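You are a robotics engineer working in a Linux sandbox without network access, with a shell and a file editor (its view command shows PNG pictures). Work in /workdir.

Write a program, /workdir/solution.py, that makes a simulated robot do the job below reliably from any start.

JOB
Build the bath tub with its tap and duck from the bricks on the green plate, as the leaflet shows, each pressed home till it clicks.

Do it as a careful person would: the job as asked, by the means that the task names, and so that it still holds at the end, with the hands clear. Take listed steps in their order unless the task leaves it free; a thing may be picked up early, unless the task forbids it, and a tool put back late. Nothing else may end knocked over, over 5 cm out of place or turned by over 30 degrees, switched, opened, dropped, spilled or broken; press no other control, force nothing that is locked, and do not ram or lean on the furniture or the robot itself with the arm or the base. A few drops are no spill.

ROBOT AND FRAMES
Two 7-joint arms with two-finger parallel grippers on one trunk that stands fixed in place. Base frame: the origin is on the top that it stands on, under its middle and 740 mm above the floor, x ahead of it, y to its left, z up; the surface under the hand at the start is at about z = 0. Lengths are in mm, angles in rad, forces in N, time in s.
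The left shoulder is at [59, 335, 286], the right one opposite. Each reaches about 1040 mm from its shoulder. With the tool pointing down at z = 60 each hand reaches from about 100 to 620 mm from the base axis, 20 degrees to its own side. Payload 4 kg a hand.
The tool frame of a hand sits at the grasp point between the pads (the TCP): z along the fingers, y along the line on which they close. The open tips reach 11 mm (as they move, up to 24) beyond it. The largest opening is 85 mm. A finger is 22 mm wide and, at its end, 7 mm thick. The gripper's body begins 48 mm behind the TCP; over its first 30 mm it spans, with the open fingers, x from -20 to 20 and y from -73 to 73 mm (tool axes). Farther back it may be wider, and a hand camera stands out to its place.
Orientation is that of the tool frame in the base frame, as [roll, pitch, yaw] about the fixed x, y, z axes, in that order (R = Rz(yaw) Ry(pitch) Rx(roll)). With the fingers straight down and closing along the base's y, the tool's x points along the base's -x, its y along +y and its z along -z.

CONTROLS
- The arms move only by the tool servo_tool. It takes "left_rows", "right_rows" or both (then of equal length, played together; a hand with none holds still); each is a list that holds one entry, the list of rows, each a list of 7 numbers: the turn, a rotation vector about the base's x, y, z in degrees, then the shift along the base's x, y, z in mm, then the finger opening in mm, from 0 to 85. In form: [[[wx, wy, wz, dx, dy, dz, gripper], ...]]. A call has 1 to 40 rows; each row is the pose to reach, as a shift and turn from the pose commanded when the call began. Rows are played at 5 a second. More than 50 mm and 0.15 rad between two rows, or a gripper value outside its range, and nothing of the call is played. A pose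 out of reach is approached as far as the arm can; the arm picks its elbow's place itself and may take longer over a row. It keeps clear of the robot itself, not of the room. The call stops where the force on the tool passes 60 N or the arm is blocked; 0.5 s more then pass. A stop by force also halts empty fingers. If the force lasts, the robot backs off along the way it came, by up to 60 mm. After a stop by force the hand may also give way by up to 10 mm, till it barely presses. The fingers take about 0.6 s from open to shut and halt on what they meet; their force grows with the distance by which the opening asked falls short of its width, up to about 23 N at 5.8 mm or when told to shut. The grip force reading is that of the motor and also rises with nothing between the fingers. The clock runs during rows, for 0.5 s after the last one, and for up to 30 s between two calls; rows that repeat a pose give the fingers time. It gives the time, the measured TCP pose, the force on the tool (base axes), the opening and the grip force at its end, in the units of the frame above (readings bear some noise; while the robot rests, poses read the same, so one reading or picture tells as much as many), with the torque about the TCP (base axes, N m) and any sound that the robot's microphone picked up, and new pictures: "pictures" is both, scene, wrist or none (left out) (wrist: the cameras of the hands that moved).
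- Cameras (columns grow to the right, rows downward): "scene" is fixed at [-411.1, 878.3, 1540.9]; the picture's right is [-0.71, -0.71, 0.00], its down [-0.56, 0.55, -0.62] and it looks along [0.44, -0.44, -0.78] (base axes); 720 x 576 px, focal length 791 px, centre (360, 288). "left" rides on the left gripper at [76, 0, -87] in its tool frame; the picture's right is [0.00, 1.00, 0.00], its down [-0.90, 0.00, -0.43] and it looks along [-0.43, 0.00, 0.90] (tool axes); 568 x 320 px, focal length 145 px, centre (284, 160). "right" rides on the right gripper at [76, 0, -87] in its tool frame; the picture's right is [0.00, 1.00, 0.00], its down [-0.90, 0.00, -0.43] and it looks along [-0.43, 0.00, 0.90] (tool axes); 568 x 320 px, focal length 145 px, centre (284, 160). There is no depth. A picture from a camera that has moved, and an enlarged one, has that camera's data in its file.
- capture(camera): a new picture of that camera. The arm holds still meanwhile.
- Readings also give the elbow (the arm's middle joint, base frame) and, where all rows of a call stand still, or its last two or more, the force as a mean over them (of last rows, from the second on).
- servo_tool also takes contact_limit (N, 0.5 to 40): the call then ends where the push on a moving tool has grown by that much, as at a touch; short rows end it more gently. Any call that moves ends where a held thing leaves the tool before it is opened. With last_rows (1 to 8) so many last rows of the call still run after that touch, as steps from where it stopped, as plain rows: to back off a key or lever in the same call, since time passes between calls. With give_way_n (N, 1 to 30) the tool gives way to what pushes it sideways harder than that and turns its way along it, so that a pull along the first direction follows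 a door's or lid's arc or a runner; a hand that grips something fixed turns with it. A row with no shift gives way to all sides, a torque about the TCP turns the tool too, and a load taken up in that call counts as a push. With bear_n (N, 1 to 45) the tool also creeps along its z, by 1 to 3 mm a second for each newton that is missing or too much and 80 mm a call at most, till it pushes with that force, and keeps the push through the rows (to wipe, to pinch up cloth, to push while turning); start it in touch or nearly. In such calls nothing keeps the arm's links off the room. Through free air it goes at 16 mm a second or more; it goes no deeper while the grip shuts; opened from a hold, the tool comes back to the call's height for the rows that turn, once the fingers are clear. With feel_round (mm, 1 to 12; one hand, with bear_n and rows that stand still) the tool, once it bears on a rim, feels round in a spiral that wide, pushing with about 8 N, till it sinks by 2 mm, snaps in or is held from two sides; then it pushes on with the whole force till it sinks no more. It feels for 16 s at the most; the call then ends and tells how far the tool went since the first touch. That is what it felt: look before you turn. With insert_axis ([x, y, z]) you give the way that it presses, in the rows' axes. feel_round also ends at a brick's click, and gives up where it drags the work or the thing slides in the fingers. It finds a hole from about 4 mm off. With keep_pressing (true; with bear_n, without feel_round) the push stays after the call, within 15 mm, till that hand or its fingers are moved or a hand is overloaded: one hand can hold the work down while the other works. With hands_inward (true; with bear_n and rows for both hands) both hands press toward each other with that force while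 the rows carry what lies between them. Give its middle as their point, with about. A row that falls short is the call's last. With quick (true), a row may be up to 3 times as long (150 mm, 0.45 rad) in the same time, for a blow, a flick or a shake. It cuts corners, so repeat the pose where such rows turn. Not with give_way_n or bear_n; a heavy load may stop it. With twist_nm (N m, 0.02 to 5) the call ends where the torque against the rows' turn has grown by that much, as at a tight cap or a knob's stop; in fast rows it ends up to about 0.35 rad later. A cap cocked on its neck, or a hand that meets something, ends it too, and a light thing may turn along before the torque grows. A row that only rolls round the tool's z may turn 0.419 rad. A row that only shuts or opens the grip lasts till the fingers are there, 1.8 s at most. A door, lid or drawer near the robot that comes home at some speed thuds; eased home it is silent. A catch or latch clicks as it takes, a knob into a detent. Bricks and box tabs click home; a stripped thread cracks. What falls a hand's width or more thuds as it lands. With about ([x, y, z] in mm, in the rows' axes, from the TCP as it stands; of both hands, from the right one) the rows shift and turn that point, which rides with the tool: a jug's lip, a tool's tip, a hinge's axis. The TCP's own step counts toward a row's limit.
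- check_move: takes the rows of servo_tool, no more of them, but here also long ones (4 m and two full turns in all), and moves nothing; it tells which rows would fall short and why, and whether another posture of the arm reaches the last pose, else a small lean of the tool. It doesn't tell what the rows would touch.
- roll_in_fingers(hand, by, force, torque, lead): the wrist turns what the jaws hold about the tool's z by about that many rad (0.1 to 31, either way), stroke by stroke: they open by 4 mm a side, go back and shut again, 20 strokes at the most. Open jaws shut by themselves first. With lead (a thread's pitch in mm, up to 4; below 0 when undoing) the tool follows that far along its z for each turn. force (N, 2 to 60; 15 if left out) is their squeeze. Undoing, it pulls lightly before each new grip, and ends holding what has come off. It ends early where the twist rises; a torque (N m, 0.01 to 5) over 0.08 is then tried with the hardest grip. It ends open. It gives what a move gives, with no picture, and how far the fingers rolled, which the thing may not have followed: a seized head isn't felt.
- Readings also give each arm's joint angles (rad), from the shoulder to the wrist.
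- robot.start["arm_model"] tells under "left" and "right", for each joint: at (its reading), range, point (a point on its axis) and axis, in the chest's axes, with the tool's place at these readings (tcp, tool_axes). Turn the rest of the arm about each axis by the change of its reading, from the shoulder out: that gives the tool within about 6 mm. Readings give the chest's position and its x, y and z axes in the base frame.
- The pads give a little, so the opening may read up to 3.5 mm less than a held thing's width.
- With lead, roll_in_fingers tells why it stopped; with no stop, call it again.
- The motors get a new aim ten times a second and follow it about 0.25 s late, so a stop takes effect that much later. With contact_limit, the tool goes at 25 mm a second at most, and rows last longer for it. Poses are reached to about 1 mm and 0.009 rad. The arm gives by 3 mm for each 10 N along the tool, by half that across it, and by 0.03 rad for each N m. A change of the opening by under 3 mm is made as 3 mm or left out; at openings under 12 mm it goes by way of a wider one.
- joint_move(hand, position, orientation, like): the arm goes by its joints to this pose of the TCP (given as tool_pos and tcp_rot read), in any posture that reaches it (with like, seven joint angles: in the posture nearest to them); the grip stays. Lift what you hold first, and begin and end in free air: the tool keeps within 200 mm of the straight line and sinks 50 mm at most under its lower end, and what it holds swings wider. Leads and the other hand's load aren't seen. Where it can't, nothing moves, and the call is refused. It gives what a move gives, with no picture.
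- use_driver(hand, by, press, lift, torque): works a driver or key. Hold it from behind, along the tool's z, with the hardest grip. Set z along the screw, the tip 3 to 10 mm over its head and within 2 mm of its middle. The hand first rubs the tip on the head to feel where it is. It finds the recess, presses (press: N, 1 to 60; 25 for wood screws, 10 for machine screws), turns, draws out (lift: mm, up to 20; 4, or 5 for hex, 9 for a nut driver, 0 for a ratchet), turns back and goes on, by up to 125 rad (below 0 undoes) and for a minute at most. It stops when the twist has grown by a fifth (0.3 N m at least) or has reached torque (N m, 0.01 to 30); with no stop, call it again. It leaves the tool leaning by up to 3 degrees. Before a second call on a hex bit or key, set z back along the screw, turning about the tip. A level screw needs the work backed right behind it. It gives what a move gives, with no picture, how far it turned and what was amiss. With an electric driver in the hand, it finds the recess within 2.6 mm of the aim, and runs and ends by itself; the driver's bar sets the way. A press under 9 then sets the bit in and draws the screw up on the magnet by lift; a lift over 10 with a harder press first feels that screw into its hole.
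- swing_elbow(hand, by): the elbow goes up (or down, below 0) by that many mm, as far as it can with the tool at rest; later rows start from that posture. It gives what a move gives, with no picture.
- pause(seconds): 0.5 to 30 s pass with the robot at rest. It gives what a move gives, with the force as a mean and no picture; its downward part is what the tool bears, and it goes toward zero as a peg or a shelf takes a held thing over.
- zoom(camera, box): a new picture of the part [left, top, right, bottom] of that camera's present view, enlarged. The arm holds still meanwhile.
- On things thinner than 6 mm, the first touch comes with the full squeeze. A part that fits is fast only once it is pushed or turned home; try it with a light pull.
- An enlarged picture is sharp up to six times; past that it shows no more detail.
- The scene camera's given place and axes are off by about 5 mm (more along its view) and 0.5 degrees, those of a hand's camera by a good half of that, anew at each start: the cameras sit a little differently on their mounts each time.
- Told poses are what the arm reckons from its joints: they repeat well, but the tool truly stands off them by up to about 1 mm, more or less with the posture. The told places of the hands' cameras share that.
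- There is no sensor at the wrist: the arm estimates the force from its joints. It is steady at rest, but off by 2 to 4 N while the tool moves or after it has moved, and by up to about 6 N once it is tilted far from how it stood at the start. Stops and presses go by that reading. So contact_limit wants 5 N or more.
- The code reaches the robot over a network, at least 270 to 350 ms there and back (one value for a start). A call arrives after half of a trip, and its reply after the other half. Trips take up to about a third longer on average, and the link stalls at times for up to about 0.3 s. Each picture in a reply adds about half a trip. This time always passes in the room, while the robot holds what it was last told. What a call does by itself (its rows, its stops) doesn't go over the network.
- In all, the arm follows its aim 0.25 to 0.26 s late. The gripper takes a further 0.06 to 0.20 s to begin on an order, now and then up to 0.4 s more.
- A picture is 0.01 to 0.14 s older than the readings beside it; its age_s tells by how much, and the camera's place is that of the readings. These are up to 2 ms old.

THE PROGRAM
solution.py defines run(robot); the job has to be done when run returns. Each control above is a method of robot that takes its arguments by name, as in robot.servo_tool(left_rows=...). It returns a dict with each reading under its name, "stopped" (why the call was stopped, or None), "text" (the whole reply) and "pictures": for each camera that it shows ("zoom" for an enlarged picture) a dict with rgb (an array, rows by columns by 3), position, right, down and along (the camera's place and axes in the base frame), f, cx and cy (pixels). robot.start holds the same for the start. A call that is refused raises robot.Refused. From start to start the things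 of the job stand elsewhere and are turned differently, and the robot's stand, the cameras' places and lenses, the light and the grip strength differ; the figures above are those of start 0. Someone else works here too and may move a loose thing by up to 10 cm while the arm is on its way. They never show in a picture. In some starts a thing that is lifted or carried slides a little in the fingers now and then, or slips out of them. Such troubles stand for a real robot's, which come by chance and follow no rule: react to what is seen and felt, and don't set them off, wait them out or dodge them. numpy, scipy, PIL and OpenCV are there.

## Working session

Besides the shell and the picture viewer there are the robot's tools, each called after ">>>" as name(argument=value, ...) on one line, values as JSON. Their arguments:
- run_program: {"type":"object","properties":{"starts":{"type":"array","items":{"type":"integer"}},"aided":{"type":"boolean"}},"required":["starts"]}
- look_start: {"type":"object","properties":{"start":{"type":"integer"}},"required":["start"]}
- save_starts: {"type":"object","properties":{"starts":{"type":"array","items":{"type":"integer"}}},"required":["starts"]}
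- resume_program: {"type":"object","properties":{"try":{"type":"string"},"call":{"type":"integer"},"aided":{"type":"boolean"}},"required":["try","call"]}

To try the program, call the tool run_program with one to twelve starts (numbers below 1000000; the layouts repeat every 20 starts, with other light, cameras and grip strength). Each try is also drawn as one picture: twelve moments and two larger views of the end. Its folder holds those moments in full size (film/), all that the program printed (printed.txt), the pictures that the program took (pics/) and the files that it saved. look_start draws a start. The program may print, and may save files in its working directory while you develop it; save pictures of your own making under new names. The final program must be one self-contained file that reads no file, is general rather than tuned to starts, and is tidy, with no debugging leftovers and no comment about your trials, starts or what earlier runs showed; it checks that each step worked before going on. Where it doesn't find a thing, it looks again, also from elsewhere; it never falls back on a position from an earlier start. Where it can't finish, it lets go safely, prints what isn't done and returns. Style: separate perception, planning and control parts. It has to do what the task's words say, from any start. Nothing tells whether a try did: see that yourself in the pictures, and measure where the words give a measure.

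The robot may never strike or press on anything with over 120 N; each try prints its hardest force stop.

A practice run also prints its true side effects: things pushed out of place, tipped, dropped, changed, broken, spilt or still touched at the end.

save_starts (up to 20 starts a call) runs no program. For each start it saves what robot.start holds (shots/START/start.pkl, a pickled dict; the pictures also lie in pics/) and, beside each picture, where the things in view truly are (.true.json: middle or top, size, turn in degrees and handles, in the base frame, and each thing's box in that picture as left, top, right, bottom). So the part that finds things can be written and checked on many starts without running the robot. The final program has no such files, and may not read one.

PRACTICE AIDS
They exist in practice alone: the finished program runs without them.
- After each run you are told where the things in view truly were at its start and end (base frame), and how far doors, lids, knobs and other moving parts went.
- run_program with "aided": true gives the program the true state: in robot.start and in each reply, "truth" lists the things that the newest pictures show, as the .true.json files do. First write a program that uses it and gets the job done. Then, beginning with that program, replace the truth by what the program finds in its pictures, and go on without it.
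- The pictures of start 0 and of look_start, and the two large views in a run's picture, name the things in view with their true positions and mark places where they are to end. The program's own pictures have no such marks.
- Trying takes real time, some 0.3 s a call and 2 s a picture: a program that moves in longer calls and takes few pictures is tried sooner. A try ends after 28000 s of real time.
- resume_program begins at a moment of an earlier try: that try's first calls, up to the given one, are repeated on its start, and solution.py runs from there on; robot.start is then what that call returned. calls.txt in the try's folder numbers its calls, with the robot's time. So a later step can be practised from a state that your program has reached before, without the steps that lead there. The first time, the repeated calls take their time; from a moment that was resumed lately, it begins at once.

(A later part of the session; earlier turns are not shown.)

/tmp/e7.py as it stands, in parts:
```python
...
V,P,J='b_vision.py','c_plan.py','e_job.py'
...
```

```bash
cd /workdir; awk '/===== 8/{f=1} f' runs/025_start503/log.txt | cut -c1-220 | head -150
```

```text
[274 463s p110] ===== 8 grey round brick
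[274 463s p110] approach
[274 463s p110] plan left grey round brick at [327.4, -256.1, 6.0] yaw-77.5 t0.0 s0.82  direct=True open46 tool [327.4, -256.1, 37.2] yaw-77.5 t0.0
[275 468s p110]   . l 12r [6.7, -231.5, -57.9] -> [327.5, -256.1, 86.6] yaw-77.8 t0.1 F[1.  2.1 0.8] o45.6 g0.0   
[277 468s p112] plan left grey round brick at [328.9, -256.9, 5.7] yaw-167.4 t0.0 s0.82  direct=True open46 tool [328.9, -256.9, 37.0] yaw-77.4 t0.0
[277 468s p112] pick
[278 471s p112]   . l 3r [1.4, -0.8, -25.6] -> [329.5, -256.5, 61.0] yaw-77.3 t0.1 F[1.  1.4 1.9] o45.6 g0.1   
[279 473s p112]   . l 6r [-0.6, -0.4, -24.0] -> [328.9, -257.3, 37.8] yaw-77.4 t0.1 F[ 0.5  2.4 -0.5] o45.6 g0.0   
[280 475s p112]   . l 2r [0.0, 0.0, 0.0] -> [328.9, -257.3, 37.7] yaw-77.3 t0.1 F[ 0.5  2.3 -0.4] o31.6 g41.6   
[281 477s p112]   . l 4r [-0.0, 0.4, 23.3] -> [329.0, -257.3, 61.3] yaw-77.3 t0.1 F[ 1.1 -0.3  1.4] o31.6 g41.5   
[281 477s p112] place
[282 481s p112]   . l 17r [-7.0, 344.0, 71.4] -> [321.9, 87.2, 132.0] yaw-90.4 t0.3 F[1.7 0.5 0.1] o31.6 g42.3   [0.2, 0.5, -0.7, 2.0, 0.4, 0.8, 0.4]
[284 481s p114]   piece [-0.26, -0.46, -0.62] r[0.01, 0.03, 0.06] 0.70/0.82 n151
[284 481s p114]   work [321.7, 22.9, 6.6] yaw-90.6 t0.2 moved [-0.17, 0.03, -0.06] r[0.03, 0.04, -0.03] 0.81/0.87 n979
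[284 481s p114]   sight: piece in target [-0.49, -0.55, 29.44] r[-0.12, -0.34, 0.26] tips in piece [0.26 0.46 8.62]
[285 484s p114]   . l 8r [0.6, 0.5, -23.6] -> [322.4, 87.8, 108.4] yaw-90.5 t0.6 F[0.5 1.8 1.4] o31.6 g41.9   
[287 484s p116]   piece [0.12, 0.39, 0.12] r[0.0, 0.02, -0.04] 0.73/0.58 n151
[287 484s p116]   work [321.9, 23.0, 6.3] yaw-90.6 t0.3 moved [-0.09, 0.22, -0.36] r[0.0, 0.06, 0.01] 0.79/0.89 n801
[287 484s p116]   sight: piece in target [-0.87, 0.2, 6.25] r[0.17, -0.5, 0.15] tips in piece [0.14 0.07 8.5 ]
[288 487s p116]   . l 2r [-0.2, -0.7, -1.6] -> [322.6, 86.8, 107.7] yaw-90.5 t0.6 F[0.8 0.8 3.1] o31.6 g42.0   
[288 487s p116] press 24.0
[289 489s p116]   . l 6r [-0.6, 0.5, -6.0] -> [322.5, 87.5, 106.2] yaw-90.4 t0.9 F[ 1.3  3.7 13.5] o31.6 g41.7   
[290 491s p116]   . l 4r [-0.3, 0.3, -3.4] -> [322.5, 87.5, 106.1] yaw-90.4 t1.0 F[-0.1  4.  21.3] o31.6 g41.4   
[291 492s p116]   . l 3r [-0.2, 0.2, -2.0] -> [322.5, 87.5, 106.0] yaw-90.4 t1.0 F[-0.9  4.9 26.3] o31.6 g41.8   
[292 494s p116]   . l 4r [0.9, -0.9, 9.7] -> [322.5, 87.0, 106.2] yaw-90.4 t0.7 F[1.7 1.9 4.9] o31.6 g42.1   
[294 494s p118]   piece [0.51, -0.37, -0.18] r[-0.05, -4.27, -0.18] 0.72/0.49 n153
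[294 494s p118]   work [321.9, 22.6, 6.1] yaw-90.6 t0.3 moved [0.48, -0.04, -0.16] r[0.01, -0.03, -0.03] 0.79/0.89 n792
[294 494s p118]   sight: piece in target [0.06, 0.01, 4.07] r[0.24, -4.85, 0.05] tips in piece [0.28 0.44 8.68]
[295 496s p118]   . l 2r [0.0, 0.0, 4.5] -> [321.8, 87.2, 109.4] yaw-90.4 t0.6 F[ 0.3 -0.4  0.4] o31.6 g41.9   
[297 496s p120]   piece [-0.18, 0.12, 0.11] r[-0.01, -0.0, -0.02] 0.72/0.57 n153
[297 496s p120]   work [321.8, 22.7, 6.2] yaw-90.6 t0.2 moved [-0.17, -0.13, 0.09] r[-0.03, -0.01, 0.05] 0.79/0.89 n803
[297 496s p120]   sight: piece in target [-0.21, -0.45, 7.3] r[0.21, -4.73, -0.02] tips in piece [0.46 0.31 8.57]
[299 496s p122]   piece [-0.01, 0.0, -0.1] r[-0.01, -0.0, 0.01] 0.72/0.57 n153
[299 496s p122]   work [321.8, 22.7, 6.1] yaw-90.6 t0.2 moved [-0.01, 0.0, -0.05] r[-0.01, -0.0, -0.01] 0.79/0.89 n803
[299 496s p122]   sight: piece in target [-0.19, -0.47, 7.24] r[0.21, -4.72, 0.0] tips in piece [0.47 0.31 8.67]
[300 500s p122]   . l 3r [0.6, -1.8, -1.5] -> [322.9, 85.7, 108.6] yaw-90.5 t4.4 F[0.8 0.2 0.6] o31.6 g42.2   
[302 500s p124]   piece [0.62, -0.03, 0.42] r[-0.01, 0.0, 0.16] 0.73/0.55 n152
[302 500s p124]   work [321.9, 22.3, 6.5] yaw-90.6 t0.2 moved [0.48, 0.12, 0.35] r[0.0, -0.02, 0.01] 0.79/0.90 n759
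[302 500s p124]   sight: piece in target [-1.22, 0.38, 6.61] r[-0.05, 0.11, 0.03] tips in piece [-0.14  0.34  8.25]
[303 503s p124]   . l 2r [-0.4, -1.0, -2.0] -> [322.2, 84.6, 107.4] yaw-90.4 t4.4 F[-1.1  2.   4.4] o31.6 g41.2   
[303 503s p124] press 24.0
[304 505s p124]   . l 6r [-0.6, 0.5, -6.0] -> [322.2, 85.3, 106.1] yaw-90.4 t4.3 F[ 1.2  3.7 14.6] o31.6 g42.1   
[305 506s p124]   . l 4r [-0.3, 0.3, -3.5] -> [322.2, 85.2, 106.0] yaw-90.4 t4.3 F[-0.1  4.6 23.3] o31.6 g41.7   
[306 508s p124]   . l 3r [-0.2, 0.2, -2.0] -> [322.2, 85.1, 106.0] yaw-90.4 t4.5 F[-0.9  5.5 28.1] o31.6 g42.0   
[307 510s p124]   . l 4r [1.0, -0.9, 10.0] -> [322.4, 84.8, 106.2] yaw-90.4 t4.4 F[1.1 1.5 4. ] o31.6 g42.2   
[309 510s p126]   piece [0.93, -0.37, -0.08] r[-0.38, -5.04, -0.08] 0.72/0.42 n153
[309 510s p126]   work [321.6, 21.7, 6.3] yaw-90.6 t0.2 moved [0.6, -0.29, -0.14] r[0.01, -0.0, -0.03] 0.77/0.91 n788
[309 510s p126]   sight: piece in target [0.03, -0.15, 4.27] r[-0.32, -4.92, 0.09] tips in piece [-0.34  0.65  8.39]
[310 512s p126]   . l 2r [0.0, 0.0, 4.5] -> [322.2, 84.3, 109.0] yaw-90.4 t4.3 F[1.1 0.6 0.9] o31.6 g41.9   
[312 512s p128]   piece [-0.52, 0.24, 0.17] r[0.0, 0.01, -0.01] 0.71/0.59 n153
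[312 512s p128]   work [321.7, 21.7, 6.5] yaw-90.6 t0.2 moved [0.01, 0.16, 0.14] r[-0.0, 0.03, 0.06] 0.78/0.90 n768
[312 512s p128]   sight: piece in target [0.01, -0.25, 7.03] r[-0.43, -5.06, 0.03] tips in piece [0.18 0.41 8.22]
[314 512s p130]   piece [0.08, 0.11, 0.07] r[0.01, 0.01, -0.05] 0.71/0.59 n152
[314 512s p130]   work [321.6, 21.6, 6.5] yaw-90.6 t0.2 moved [0.05, -0.09, -0.01] r[-0.0, 0.0, -0.05] 0.78/0.90 n767
[314 512s p130]   sight: piece in target [0.03, -0.1, 7.12] r[-0.42, -5.05, 0.03] tips in piece [0.1  0.3  8.14]
[315 516s p130]   . l 3r [-0.1, -2.3, -1.5] -> [321.4, 82.0, 107.6] yaw-90.4 t9.4 F[1.1 1.2 1.2] o31.6 g42.0   
[317 516s p132]   piece [-0.26, -0.24, -0.37] r[0.0, 0.0, 0.04] 0.73/0.48 n153
[317 516s p132]   work [321.6, 21.9, 6.3] yaw-90.6 t0.2 moved [-0.27, -0.05, -0.17] r[-0.01, -0.01, 0.04] 0.77/0.90 n751
[317 516s p132]   sight: piece in target [-0.4, -0.84, 5.76] r[-0.02, 0.06, -0.03] tips in piece [0.36 0.54 8.52]
[318 519s p132]   . l 3r [0.8, -0.0, 0.1] -> [322.9, 81.9, 107.4] yaw-90.4 t9.4 F[0.8 1.4 1. ] o31.6 g41.4   
[320 519s p134]   piece [0.23, -0.1, 0.27] r[-0.0, -0.0, -0.04] 0.72/0.50 n153
[320 519s p134]   work [321.4, 21.6, 6.3] yaw-90.6 t0.2 moved [0.25, -0.18, -0.04] r[0.0, 0.03, -0.03] 0.77/0.91 n764
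[320 519s p134]   sight: piece in target [-0.37, 0.7, 5.83] r[-0.03, 0.03, -0.03] tips in piece [0.12 0.64 8.25]
[321 521s p134]   . l 3r [-0.7, 0.0, 0.0] -> [322.2, 82.3, 108.4] yaw-90.4 t9.4 F[1.8 0.8 1.2] o31.6 g41.5   
[323 521s p136]   piece [0.09, 0.01, -0.18] r[0.0, -0.0, 0.04] 0.72/0.59 n153
[323 521s p136]   work [321.5, 21.8, 6.2] yaw-90.6 t0.2 moved [-0.18, 0.08, -0.05] r[0.03, -0.04, 0.04] 0.77/0.90 n764
[323 521s p136]   sight: piece in target [-0.45, 0.0, 6.75] r[-0.05, 0.07, -0.02] tips in piece [0.04 0.63 8.43]
[324 524s p136]   . l 2r [-0.0, -0.9, -2.1] -> [322.1, 81.5, 107.3] yaw-90.4 t9.4 F[1.2 0.5 3.1] o31.6 g41.3   
[324 524s p136] press 24.0
[325 526s p136]   . l 6r [-0.6, 0.5, -6.0] -> [322.3, 82.0, 105.9] yaw-90.3 t9.4 F[ 0.9  2.  14.6] o31.6 g41.3   
[326 528s p136]   . l 4r [-0.3, 0.3, -3.1] -> [322.3, 81.9, 105.8] yaw-90.3 t9.4 F[-0.2  3.  22. ] o31.6 g42.5   
[327 529s p136]   . l 3r [-0.2, 0.2, -2.0] -> [322.4, 81.8, 105.8] yaw-90.3 t9.4 F[-1.7  2.4 26.7] o31.6 g41.6   
[328 531s p136]   . l 4r [0.9, -0.9, 9.6] -> [322.5, 81.7, 105.9] yaw-90.3 t9.5 F[1.  1.3 5.6] o31.6 g41.6   
[330 531s p138]   piece [0.83, 0.26, 0.29] r[0.42, -4.51, -0.25] 0.72/0.52 n152
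[330 531s p138]   work [321.8, 21.6, 6.2] yaw-90.6 t0.2 moved [0.25, 0.3, -0.05] r[0.01, -0.02, -0.02] 0.76/0.90 n766
[330 531s p138]   sight: piece in target [0.69, 0.32, 4.62] r[0.47, -4.31, -0.16] tips in piece [-0.16  0.42  8.17]
[331 534s p138]   . l 2r [0.0, 0.0, 0.0] -> [322.6, 81.6, 105.9] yaw-90.3 t9.5 F[ 0.7  0.1 -0.3] o46.0 g0.1   
[332 536s p138]   . l 5r [0.0, 0.0, 50.0] -> [322.0, 80.7, 154.3] yaw-90.3 t9.5 F[1.3 1.  0.6] o46.0 g0.2   
[332 536s p138] secure; clicks 0
[334 536s p140]   work [321.6, 21.8, 6.5] yaw-90.6 t0.2 moved [-0.2, -0.24, 0.36] r[-0.03, 0.02, -0.05] 0.84/0.89 n752
[334 536s p140]   piece [0.78, 0.44, 4.29] r[2.23, -5.03, -0.31] 0.81/0.55 n169
[334 536s p140] push_home
[335 539s p140]   . l 2r [0.0, 0.0, 0.0] -> [321.9, 80.8, 154.1] yaw-90.3 t9.5 F[1.3 1.  0.6] o0.0 g33.1   
[336 541s p140]   . l 4r [-0.1, 4.8, -29.9] -> [321.6, 86.3, 124.3] yaw-90.8 t0.2 F[ 0.4  0.7 -0.5] o0.0 g33.8   
[336 541s p140] press 46.0
[337 543s p140]   . l 6r [-0.6, 0.5, -6.0] -> [322.5, 85.9, 123.3] yaw-90.8 t0.5 F[ 2.3  0.9 13.7] o0.0 g32.1   
[338 545s p140]   . l 6r [-0.6, 0.5, -6.0] -> [322.4, 85.9, 122.9] yaw-90.9 t0.8 F[ 1.3  3.5 28.1] o0.0 g31.7   
[339 547s p140]   . l 5r [-0.4, 0.4, -4.4] -> [322.5, 85.7, 122.8] yaw-90.9 t1.0 F[-0.2  5.7 38.4] o0.0 g31.8   
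[340 548s p140]   . l 3r [-0.2, 0.2, -2.0] -> [322.5, 85.5, 122.8] yaw-90.9 t1.0 F[-0.5  6.1 40.9] o0.0 g32.2   
[341 550s p140]   . l 3r [-0.2, 0.2, -2.0] -> [322.6, 85.5, 122.7] yaw-91.0 t1.3 F[-0.8  5.3 45.4] o0.0 g32.4   
[342 551s p140]   . l 4r [1.8, -1.7, 18.8] -> [321.4, 86.3, 122.6] yaw-90.9 t0.2 F[0.3 1.6 0.9] o0.0 g33.2   
[343 553s p140]   . l 2r [0.4, -0.7, 5.6] -> [321.5, 85.5, 128.4] yaw-90.9 t0.1 F[-0.1  1.5  1. ] o0.0 g33.3   
[344 554s p140]   . l 3r [0.5, -4.8, 25.9] -> [322.1, 80.4, 154.6] yaw-90.3 t9.6 F[1.2 0.6 0.6] o0.0 g33.7   
[345 556s p140]   . l 2r [0.0, 0.0, 0.0] -> [322.0, 80.6, 154.6] yaw-90.3 t9.6 F[1.2 0.4 0.6] o46.4 g0.0   
[347 556s p142]   work [321.7, 21.3, 6.5] yaw-90.6 t0.2 moved [0.42, 0.11, 0.01] r[0.03, -0.03, 0.01] 0.83/0.90 n747
[347 556s p142]   piece [0.34, 0.01, -18.65] r[-0.01, -0.0, 0.01] 0.90/0.39 n207
[347 556s p142] SETBACK in secure : the grey round brick is not where it was put
[347 556s p142] take_stock
[348 561s p142]   . l 17r [-33.0, 189.4, 189.4] -> [289.4, 269.9, 343.8] yaw0.3 t0.1 F[1.2 0.2 1.3] o85.0 g0.1   [-0.2, -0.2, -0.3, 1.9, -0.1, 1.4, -0.2]
[349 566s p142]   . r 14r [38.9, 289.2, 14.3] -> [288.9, -270.0, 344.5] yaw-0.2 t0.2 F[ 1.2 -0.2 -2.3] o85.0 g0.1   [-0.5, -0.2, -0.6, 1.9, -0.1, 1.4, -0.1]
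[363 566s p156] SURVEY work [322.0, 22.4, 6.0] yaw-90.6 t0.3 board [[227.0, 361.0], [496.0, 360.0], [494.0, -358.0], [225.0, -358.0]] missing []
[363 566s p156]      - grey round brick [245.0, 107.6, 31.2] yaw-133.2 t6.1 0.53
[363 566s p156]      - orange 2x3 plate [215.0, -248.5, 4.3] yaw100.1 t11.8 0.66
[363 566s p156]      - yellow 2x2 brick [186.3, 173.8, 0.0] yaw119.0 t0.0 0.72
[363 566s p156]      - grey 2x3 plate [204.1, 270.0, 3.2] yaw-46.0 t7.0 0.74
[363 566s p156]      - grey round brick [236.9, 93.8, 6.0] yaw138.0 t0.0 0.75
[363 566s p156]      - yellow 2x3 brick [303.8, 335.1, 6.0] yaw61.6 t0.0 0.85
[363 566s p156]      - grey round brick [279.2, 196.7, 6.0] yaw36.9 t0.0 0.87
[363 566s p156] ===== 8 grey round brick
[363 566s p156] approach
[363 566s p156] plan right grey round brick at [245.0, 107.6, 31.2] yaw-133.2 t6.1 s0.53  direct=True open46 tool [245.0, 104.3, 62.3] yaw46.8 t6.1
[364 585s p156]   . l 14r [-39.3, 290.0, -13.8] -> [250.1, 560.0, 330.0] yaw48.6 t0.5 F[1.1 0.  2. ] o85.0 g0.0   [-0.6, -0.0, 0.3, 1.8, 0.0, 1.4, 0.0]
[365 591s p156]   . r 20r [-42.6, 373.1, -232.3] -> [245.9, 103.0, 111.8] yaw46.9 t6.1 F[ 0.6  1.6 -2.5] o46.4 g0.2   [0.6, 0.7, -0.7, 1.8, 0.6, 0.8, -0.8]
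[367 591s p158]   piece [18.58, 3.34, -24.06] r[3.41, -4.83, 0.46] 0.81/0.61 n160
[367 591s p158] plan right grey round brick at [279.2, 196.7, 6.0] yaw36.9 t0.0 s0.87  direct=True open46 tool [279.2, 196.7, 37.2] yaw36.9 t0.0
[368 596s p158]   . r 7r [33.3, 93.7, -24.6] -> [279.8, 196.8, 87.4] yaw37.0 t0.1 F[-1.5  0.3 -1.4] o46.4 g0.1   
[370 596s p160] plan right grey round brick at [276.1, 196.1, 4.5] yaw-53.2 t0.0 s0.80  direct=True open46 tool [276.1, 196.1, 35.8] yaw36.8 t0.0
[370 596s p160] pick
[371 600s p160]   . r 3r [-3.7, -0.7, -27.6] -> [276.3, 195.5, 59.7] yaw37.0 t0.1 F[ 0.1  0.7 -0.6] o46.4 g0.0   
[372 602s p160]   . r 6r [-0.2, 0.6, -23.9] -> [275.6, 196.6, 35.7] yaw36.6 t0.2 F[ 1.3  1.3 -0.4] o46.4 g0.1   
[373 603s p160]   . r 2r [0.0, 0.0, 0.0] -> [275.6, 196.6, 35.8] yaw36.6 t0.2 F[ 1.4  1.2 -0.3] o31.6 g41.9   
[374 605s p160]   . r 4r [0.5, -0.5, 24.0] -> [276.0, 195.8, 60.4] yaw36.6 t0.2 F[ 0.1  1.8 -2.8] o31.6 g41.7   
[374 605s p160] place
[375 608s p160]   . r 12r [46.3, -109.7, 71.7] -> [322.5, 86.3, 131.5] yaw89.3 t0.2 F[-0.1  1.2 -1.6] o31.6 g42.1   
[377 608s p162]   piece [-1.03, 0.17, 0.35] r[-0.01, -0.03, 0.52] 0.78/0.48 n152
[377 608s p162]   work [319.8, 22.8, 5.6] yaw-90.7 t0.1 moved [-0.37, -2.22, -0.38] r[-0.21, -0.08, -0.12] 0.84/0.68 n569
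[377 608s p162]   sight: piece in target [-0.81, 2.15, 30.93] r[0.08, 0.05, 0.47] tips in piece [ 1.04 -0.18  7.65]
[378 612s p162]   . r 9r [-2.1, 0.3, -25.1] -> [320.5, 86.3, 106.4] yaw89.3 t0.7 F[ 0.6  2.8 -1.2] o31.6 g41.3   
[380 612s p164]   piece [0.07, -0.17, 0.18] r[-0.01, -0.02, -0.09] 0.76/0.42 n151
[380 612s p164]   work [320.0, 22.6, 5.5] yaw-90.7 t0.3 moved [0.19, 0.18, -0.05] r[0.04, 0.19, 0.02] 0.87/0.85 n503
[380 612s p164]   sight: piece in target [-1.37, -0.04, 5.85] r[0.2, 0.35, 0.41] tips in piece [ 0.97 -0.01  7.47]
[381 614s p164]   . r 2r [0.0, -1.2, -1.2] -> [320.6, 84.9, 105.2] yaw89.4 t0.8 F[ 1.   2.  -1.6] o31.6 g42.1   
[381 614s p164] press 24.0
[382 616s p164]   . r 6r [-0.4, -0.7, -6.0] -> [320.4, 85.0, 103.1] yaw89.2 t0.9 F[1.4 1.3 6.9] o31.6 g41.8   
[383 618s p164]   . r 5r [-0.3, -0.4, -3.9] -> [320.5, 85.0, 100.7] yaw89.2 t0.9 F[-0.3  0.8  9.9] o31.6 g41.5   
[384 620s p164]   . r 4r [-0.2, -0.3, -3.1] -> [320.5, 85.1, 100.2] yaw89.2 t0.8 F[-0.9 -0.4 14.6] o31.6 g41.6   
[385 621s p164]   . r 3r [-0.1, -0.2, -2.0] -> [320.5, 85.0, 100.4] yaw89.3 t1.0 F[-0.3 -0.1 18. ] o31.6 g41.4   
[386 623s p164]   . r 3r [-0.1, -0.2, -2.0] -> [320.6, 85.1, 100.3] yaw89.3 t1.0 F[-0.6 -1.2 21.8] o31.6 g41.1  click 
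[387 624s p164]   . r 4r [0.8, 1.3, 12.1] -> [319.9, 84.0, 100.3] yaw89.3 t0.8 F[-0.2  1.4 -1.7] o31.6 g41.5   
[388 626s p164]   . r 2r [0.0, 0.0, 0.0] -> [320.6, 84.9, 100.0] yaw89.3 t0.8 F[-0.6  1.  -2.4] o46.0 g0.1   
[389 628s p164]   . r 5r [0.0, 0.0, 50.0] -> [320.0, 84.7, 150.8] yaw89.4 t0.5 F[ 1.3  1.3 -1.2] o46.0 g0.2   
[389 628s p164] secure; clicks 1
[391 628s p166]   work [320.4, 22.3, 5.8] yaw-90.6 t0.1 moved [0.28, 0.4, 0.25] r[-0.03, -0.21, 0.07] 0.81/0.72 n1099
[391 628s p166]   piece [0.21, -0.03, -0.41] r[0.0, -0.0, 0.14] 0.85/0.57 n166
[391 628s p166] built 9
[391 628s p166] ===== 9 grey round brick
[391 628s p166] approach
[391 628s p166] plan right grey round brick at [234.7, 94.4, 5.6] yaw-132.5 t0.0 s0.75  direct=True open46 tool [234.7, 94.4, 36.9] yaw137.5 t0.0
[392 633s p166]   . r 13r [-85.3, 9.7, -63.9] -> [234.7, 94.0, 86.0] yaw137.5 t0.2 F[-0.7  2.2 -1.7] o46.0 g0.1   [0.6, 0.9, -1.1, 1.8, 0.9, 1.1, 0.4]
[394 633s p168] plan right grey round brick at [235.5, 93.9, 5.0] yaw137.6 t0.0 s0.78  direct=True open46 tool [235.5, 93.9, 36.3] yaw137.6 t0.0
```

```bash
cd /workdir; cat > dev/presses.py <<'E'
import glob,re,sys,ast
from collections import Counter
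pat=sys.argv[1:] or ['018','019','023','024','025']
first=Counter(); tot=Counter(); out=[]
for f in sorted(g for p in pat for g in glob.glob(f'runs/{p}_start*/log.txt')):
    L=open(f).read().split('\n'); idx=None; seq=None; eps=[]
    for i,l in enumerate(L):
        m=re.search(r'===== (\d+) ',l)
        if m: idx=int(m.group(1))
        if l.endswith('] place'): seq=dict(idx=idx,ev=[],f=f.split('/')[1][:3]+':'+f.split('start')[1][:3],arm='?'); eps.append(seq); last=None; pend=None
        if seq is None: continue
        m=re.search(r'  \. ([lr]) ',l)
        if m and seq['arm']=='?': seq['arm']=m.group(1)
        m=re.search(r'piece in target (\[.*?\]) r(\[.*?\])',l)
        if m:
            last=(ast.literal_eval(m.group(1)),ast.literal_eval(m.group(2)))
            if pend: seq['ev'].append('->(%.1f %.1f %.1f|%.0f %.0f %.0f)'%(*last[0],*last[1])); pend=None
        if 'press 24' in l: seq['ev'].append(' P(%.1f %.1f %.1f)'%tuple(last[0])); pend=1
        if 'press 46' in l: seq['ev'].append(' F')
        if 'click' in l and '  . ' in l: seq['ev'].append('!'); pend=None
        if ' pop' in l and '  . ' in l: seq['ev'].append('pop')
        if 'SETBACK' in l: seq['ev'].append(' <'+l.split(' : ')[-1][:50]+'>'); seq=None
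        elif l.endswith('] set_down'): seq['ev'].append(' DOWN'); seq=None
        elif '] built' in l: seq=None
    for s in eps:
        t=''.join(s['ev']); tot[s['idx']]+=1
        if re.fullmatch(r' P\([^)]*\)!',t): first[s['idx']]+=1
        else: out.append((s['idx'],s['f'],s['arm'],t))
for i in range(14):
    print('==',i,first[i],'/',tot[i])
    for o in out:
        if o[0]==i: print('  ',*o[1:])
E
python dev/presses.py | cut -c1-330
```

```text
== 0 55 / 59
   019:301 l  <the pink round brick slipped out of the fingers>
   019:302 l  <the pink round brick slipped out of the fingers>
   023:401 l  <the pink round brick slipped out of the fingers>
   025:504 l  <the pink round brick slipped out of the fingers>
== 1 52 / 62
   018:209 l  P(0.4 -0.1 5.7)! <the base plate is not where it was>
   019:314 l  P(-0.2 -0.1 6.1)pop! F F F
   023:401 l  <the pink round brick slipped out of the fingers>
   023:409 l  DOWN
   024:412 r  P(-0.2 0.3 6.2)pop! F F F
   024:429 l  DOWN
   024:429 l  DOWN
   025:502 l  P(-0.3 0.4 5.2)pop! F F F
   025:509 l  DOWN
   025:509 l  DOWN
== 2 44 / 56
   018:200 r  <the base plate is not where it was>
   018:201 l  P(-0.3 0.2 5.8)pop->(0.1 0.4 4.2|-0 0 -0) P(0.4 0.2 5.8)! F F F F
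   018:212 l  P(0.3 0.0 5.3)->(-0.6 -0.2 2.6|0 0 -0) F!
   019:300 r  P(-0.1 -0.3 6.0)->(0.1 -0.1 0.3|-0 -0 0) F!
   019:309 l  P(0.1 0.3 5.9)->(-0.2 -0.1 3.8|-0 -0 -0) P(0.2 -0.3 5.8)->(-0.2 -0.0 1.9|-1 2 -0) F!
   019:314 l  P(-0.0 -0.3 6.1)! F F F!
   023:401 l  P(-0.1 0.1 6.1)->(0.3 0.1 2.9|-0 -0 -0) F!
   024:412 r  P(-0.3 -0.6 6.3)! F!
   024:413 r  P(-0.3 -0.0 6.1)->(0.1 0.1 3.5|0 -0 -0) F!
   024:414 r  P(-0.3 0.4 6.3)->(-0.0 0.2 0.5|-0 -0 -0) F!
   024:438 r  P(0.2 -0.1 6.3)->(0.0 -0.2 0.2|-0 0 -0) F!
   025:502 l  P(0.5 -0.3 6.3)! F!
== 3 51 / 55
   018:201 l  P(-0.5 0.0 5.1)->(0.2 0.1 3.5|0 -0 -0) P(0.1 -0.2 6.0)->(0.1 0.1 0.4|-0 1 0) F!
   018:207 r  P(0.4 0.3 5.8)->(-0.3 -0.1 3.3|-0 0 0) F!
   024:413 r  P(0.5 0.1 5.6)->(-0.3 -0.5 3.9|-0 -0 -0) P(0.2 -0.4 5.7)!
   024:438 r  P(-0.3 0.0 6.4)->(0.2 0.1 3.4|-0 -0 -0) P(-0.1 -0.5 6.1)->(1.8 0.3 4.4|0 1 -0) P(0.8 -0.3 6.1)!
== 4 41 / 55
   018:207 r  P(0.7 0.3 6.4)->(0.0 -0.6 4.0|-0 0 -0) P(1.0 0.5 6.0)->(0.6 -0.2 4.3|-0 0 0) P(1.6 0.5 6.0)->(-0.3 -0.0 3.6|-0 0 0) P(0.7 -0.4 6.2)!
   018:215 l  P(0.6 -0.0 5.8)->(-0.0 0.0 3.8|-0 0 0) P(1.2 -0.2 5.9)!
   018:219 l  P(1.4 0.2 5.5)->(-0.2 -0.4 4.0|0 0 0) P(0.7 -0.0 6.2)->(0.3 -0.1 3.7|0 0 0) P(1.1 0.2 6.0)->(0.5 -0.1 3.7|0 0 0) P(0.6 -0.2 5.9)!
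   019:314 r  P(1.4 0.1 5.8)->(-0.6 0.1 2.8|0 2 -0) F!
   019:316 l  P(0.7 0.1 6.1)->(0.2 0.2 3.3|-0 0 0) F!
   023:402 l  P(0.7 0.3 5.5)->(-0.0 -0.0 3.7|0 0 0) P(1.0 0.6 5.8)!
   023:407 r  P(1.1 -0.1 6.2)->(-0.5 -0.2 3.3|-0 2 0) P(1.2 -0.5 5.8)->(-0.1 -0.1 3.9|0 0 0) P(1.5 -0.0 6.1)->(0.5 -0.1 4.0|-0 2 0) P(0.0 0.1 5.7)!
   024:412 l  P(0.8 -0.2 5.5)->(1.1 0.2 -0.6|0 -0 0) F!
   024:418 r  P(1.2 -0.6 5.6)->(1.0 -0.2 -0.7|-0 0 -0) F!
   024:429 r  P(0.4 0.3 5.1)->(0.6 0.1 3.6|-0 -0 0) P(0.4 0.3 5.4)!
   024:438 r  P(1.2 -0.3 5.7)->(1.6 0.2 -0.9|-0 -0 0) F!
   025:506 l  P(1.0 0.4 5.8)->(-0.2 0.1 3.6|0 0 -0) P(0.8 0.4 5.3)!
   025:508 l  P(1.2 0.6 5.9)->(-0.3 0.3 3.9|0 2 -0) P(0.4 0.1 6.4)->(-0.4 0.2 3.8|0 2 0) P(1.0 0.2 6.1)->(0.4 -0.2 3.9|0 1 -0) P(0.6 -0.3 5.9)!
   025:510 r  P(0.9 -0.4 5.4)->(-0.5 -0.0 2.7|-0 0 0) F!
== 5 48 / 56
   019:301 r  P(0.7 -0.4 5.6)->(0.3 -0.1 0.4|0 0 -0) F!
   019:306 l  P(0.8 -0.1 6.0)->(0.2 0.1 3.5|0 0 0) F!
   019:312 l  P(0.9 -0.0 6.2)->(0.9 0.1 4.3|-0 0 0) P(0.8 -0.1 6.6)!
   019:316 l  P(1.0 0.5 5.6)->(-0.1 0.1 0.1|-0 -0 -0) F!
   023:410 l  P(1.4 -0.3 5.9)->(0.0 -0.1 3.9|-0 0 -0) P(1.3 -0.3 5.6)!
   024:416 r  P(0.8 -0.1 6.4)->(0.0 0.1 3.9|-1 0 -0) P(0.7 -0.4 6.1)!
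   025:502 l  P(1.5 -0.1 5.7)->(0.2 -0.1 3.9|0 1 0) P(0.6 0.3 5.7)->(0.4 -0.0 3.9|0 0 0) P(1.4 0.5 6.4)!
   025:510 l  <the white 2x4 brick slipped out of the fingers>
== 6 46 / 56
   018:201 l  <the light blue 2x4 plate slipped out of the finger>
   018:212 l  P(-0.2 -0.7 5.4)->(-0.1 -0.1 2.8|-0 0 -0) F!
   018:218 l  P(-0.3 -0.3 6.3)->(0.5 0.4 4.2|0 0 0) P(-0.1 0.1 5.7)!
   019:300 l  P(-0.1 -0.2 6.7)->(-0.3 -0.1 0.7|-0 0 -0) F!
   019:301 l  P(0.2 0.2 6.1)->(0.3 -0.0 4.3|-0 -0 -0) P(-0.2 -0.4 6.2)!
   019:316 l  P(0.1 -0.1 6.0)->(0.2 -0.1 0.4|-1 -0 -0) F!
   023:401 l  P(-0.5 -0.5 6.0)->(-0.5 -0.1 0.7|-1 1 0) F!
   023:406 l  P(-0.3 -0.1 6.1)->(-0.3 0.2 3.6|0 1 -0) P(-0.0 0.1 5.5)!
   024:421 l  P(-0.5 -0.0 5.7)->(0.6 0.1 4.6|0 0 -0) F!
   024:423 l  P(-0.1 -0.2 5.9)->(-0.6 0.0 3.2|-0 1 0) P(-0.3 0.3 5.3)->(-0.2 0.0 0.4|0 0 0) F!
== 7 38 / 57
   018:203 l  P(1.0 -0.5 6.5)->(0.4 0.1 3.2|0 0 0) F!
   018:212 l  P(1.0 -0.4 5.1)->(-0.6 -0.1 3.4|-0 0 -0) F!
   018:218 l  P(1.2 0.2 6.4)->(0.2 0.1 2.0|1 -1 -0) F!
   018:219 l  P(1.6 -0.1 5.8)->(0.3 0.1 4.2|-0 0 -0) P(1.1 -0.5 5.1)!
   019:302 l  P(0.7 -0.3 6.0)->(-0.3 -0.1 2.6|0 1 -0) F!
   019:306 l  P(0.7 0.0 6.2)->(-0.3 0.2 2.5|-0 0 0) F!
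   019:316 l  P(0.7 0.1 6.5)->(0.8 0.7 4.0|0 0 -0) P(1.2 0.3 5.7)!
   019:317 l  P(0.7 -0.2 5.7)->(-0.5 0.0 3.3|0 0 -0) F!
   023:401 r  <the light blue 2x4 plate slipped out of the finger>
   023:401 r  P(1.4 -0.2 5.6)->(0.9 0.0 0.7|0 -1 -0) F!
   023:406 l  P(0.8 -0.3 5.9)->(0.3 0.0 2.9|0 0 -0) F!
   024:415 l  P(0.7 0.2 5.5)->(0.5 -0.1 4.6|0 -0 0) P(0.8 0.0 5.6)!
   024:417 l  <the light blue 2x4 plate slipped out of the finger>
   024:418 l  P(0.9 0.0 5.8)->(0.0 -0.0 0.5|0 -1 -0) F!
   024:438 l  P(0.8 -0.3 5.8)->(-0.3 0.0 0.5|1 -0 -0) F!
   025:501 r  P(1.5 -0.2 6.2)->(0.4 0.0 3.1|0 0 -0) F!
   025:506 l  P(0.9 -0.2 6.0)->(-0.1 0.1 0.3|-2 0 -0) F!
   025:507 r  P(0.9 0.1 5.4)->(0.1 -0.1 2.6|-0 1 0) F!
   025:508 l  P(0.8 -0.2 5.8)->(0.7 0.3 4.3|-0 0 -0) P(0.7 0.3 5.8)->(0.4 -0.2 4.8|-0 0 0) P(1.8 0.1 6.1)->(0.3 0.5 4.0|-0 1 -0) P(0.2 0.0 5.8)->(0.5 -0.1 5.1|-0 -0 0) P(1.3 0.4 6.1)!
== 8 52 / 58
   018:207 l  <the grey round brick slipped out of the fingers>
   019:306 r  <the grey round brick slipped out of the fingers>
   019:316 l  P(-1.2 -0.5 6.1)->(-1.1 -0.1 -0.6|-0 0 0) F!
   024:415 r  P(-1.2 0.1 5.8)->(0.0 -0.6 -0.2|-0 -0 0) F!
   025:502 r  P(-1.0 -0.3 6.3)->(-1.2 0.1 -0.9|0 0 0) F!
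   025:503 l  P(-0.9 0.2 6.2)->(0.1 0.0 4.1|0 -5 0) P(-1.2 0.4 6.6)->(0.0 -0.1 4.3|-0 -5 0) P(-0.5 0.0 6.8)->(0.7 0.3 4.6|0 -4 -0) F <the grey round brick is not where it was put>
== 9 49 / 54
   018:219 r  P(0.2 -0.4 5.7)->(-0.0 -1.1 1.5|-9 0 -0) F!
   019:300 r  P(-0.5 -0.4 5.5)->(0.1 0.0 0.1|-0 -0 0) F!
   019:301 l  P(-0.4 -0.1 5.4)->(0.1 -0.2 0.4|0 0 0) F!
   019:314 l  P(-0.4 0.1 5.7)->(-0.1 0.4 2.5|10 0 0) F!
   025:500 l  P(-0.2 -0.1 5.4)->(0.7 -0.2 -0.1|-0 -1 -0) F!
== 10 51 / 54
   018:201 l  P(-0.3 -0.4 5.9)->(-0.6 -0.4 3.0|0 2 0) P(-0.3 -0.1 5.8)->(-0.0 0.3 3.3|-0 2 0) P(0.2 0.2 5.7)->(0.5 0.1 3.6|-0 2 -0) P(-0.4 -0.1 6.3)!
   018:216 r  P(0.3 -0.6 5.8)->(-0.5 0.2 2.9|1 2 0) P(-0.1 0.0 6.0)!
   025:506 r  P(-0.3 0.2 6.4)->(0.4 -0.4 3.8|0 1 0) P(-0.1 0.1 5.8)!
== 11 47 / 55
   018:201 l  <the yellow 2x3 brick slipped out of the fingers>
   019:300 l  P(-0.0 -0.3 5.7)->(0.1 -0.2 1.8|-1 0 0) F!
   023:401 l  P(0.1 -0.0 5.7)->(0.4 0.1 3.8|0 1 0) P(-0.1 0.1 6.2)!
   023:402 r  P(0.1 -0.1 6.6)->(-0.4 0.0 -0.2|0 -0 -0) F!
   023:403 r  P(-0.2 0.2 6.2)->(-0.1 0.0 3.7|0 0 0) P(0.5 0.1 5.0)!
   023:405 r  P(-0.0 0.4 6.4)->(0.4 -0.1 0.8|0 -1 -0) F!
   024:416 r  P(-0.5 -0.3 5.2)->(0.7 -0.1 3.5|-0 0 -0) F!
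   024:418 l  P(0.1 0.4 5.8)->(0.4 -0.2 3.8|0 -0 0) P(-0.4 0.1 6.5)!
== 12 44 / 54
   018:203 l  P(-0.4 0.3 6.0)->(-0.6 -0.0 -0.2|-1 1 0) F!
   018:212 l  P(0.1 0.5 6.0)->(0.2 0.2 1.2|0 -7 -0) F!
   019:300 l  P(0.2 0.1 5.4)! <the base plate is not where it was>
   019:304 l  P(-0.1 -0.3 5.8)->(0.4 -0.2 3.6|-0 -2 -0) F!
   023:401 l  P(0.6 -0.3 6.3)->(-0.7 0.0 -0.7|-0 -0 -0) F!
   023:404 l  P(-0.1 0.2 5.8)!pop F!
   024:419 l  P(-0.0 -0.3 5.1)->(-0.1 0.1 4.0|-0 0 -0) P(-0.2 -0.2 5.7)!
   025:504 l  P(-0.4 -0.1 6.4)->(0.6 -0.1 2.7|-1 -2 -0) P(0.3 0.1 5.7)!
   025:506 l  P(0.6 -0.1 6.3)->(-0.7 0.1 2.8|1 1 0) F!
   025:511 l  P(-0.6 -0.4 6.1)!pop F!
== 13 38 / 56
   018:201 r  P(0.2 0.3 5.4)->(-0.1 -0.3 3.3|0 -0 0) F!
   018:203 r  P(-0.1 0.0 6.0)->(-0.4 0.0 3.6|-1 -1 0) P(0.1 0.3 5.7)!
   018:207 r  P(-0.2 0.2 5.8)->(0.4 0.1 4.3|-0 -0 -0) P(0.5 -0.3 5.8)->(-0.5 0.1 0.1|-0 -0 -0) F!pop F!pop!poppop!
   018:216 r  P(-0.5 -0.1 6.1)->(-0.1 -0.1 4.0|-0 0 0) P(-0.1 -0.0 6.1)!
   019:301 r  P(0.2 0.0 6.1)->(0.2 -0.8 1.5|-0 0 0) F!
   019:309 r  P(0.3 -0.0 6.2)->(0.0 0.3 4.2|-0 -0 0) P(-0.3 -0.1 6.5)!
   023:405 r  P(-0.2 0.3 5.3)->(-0.7 -0.4 3.4|0 1 -1) P(0.5 0.1 6.0)->(-0.5 0.1 3.7|-0 0 -0) P(0.5 0.3 5.7)->(-0.1 -0.5 3.5|-0 0 -0) F!
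   023:411 r  P(-0.1 -0.1 5.9)->(0.7 0.1 3.4|-0 -0 0) F!
   024:413 r  P(0.0 0.0 5.6)->(0.3 0.3 3.8|-0 -0 0) P(-0.6 -0.1 6.2)!
   024:418 r  <the yellow 2x2 brick slipped out of the fingers>
   024:419 r  P(-0.1 0.6 6.0)->(0.0 -0.5 3.0|-2 -0 0) F!
   024:429 r  P(0.1 0.4 5.6)->(0.1 0.2 3.9|0 -0 -0) P(0.1 -0.2 6.3)->(0.2 0.3 3.9|0 0 0) P(0.1 -0.2 6.1)!
   024:438 r  <the yellow 2x2 brick slipped out of the fingers>
   024:438 r  P(0.0 0.1 5.8)->(0.7 0.0 -0.7|0 0 0) F!
   025:501 r  P(0.3 -0.3 6.2)->(0.1 -0.2 2.8|-0 -0 0) F!
   025:503 r  P(-0.3 -0.4 6.4)->(-0.4 -0.0 4.4|0 -0 -0) P(-0.1 -0.2 5.4)->(-0.0 -0.3 3.2|-0 -0 -0) F!
   025:507 r  P(-0.2 -0.7 5.7)->(-0.8 -0.3 3.3|-1 1 1) P(0.1 -0.0 5.8)->(-1.4 -0.1 -0.8|-0 2 -0) F!
   025:509 r  P(-0.5 0.2 5.5)->(0.4 -0.3 4.0|0 0 0) P(0.3 -0.1 6.3)!
```

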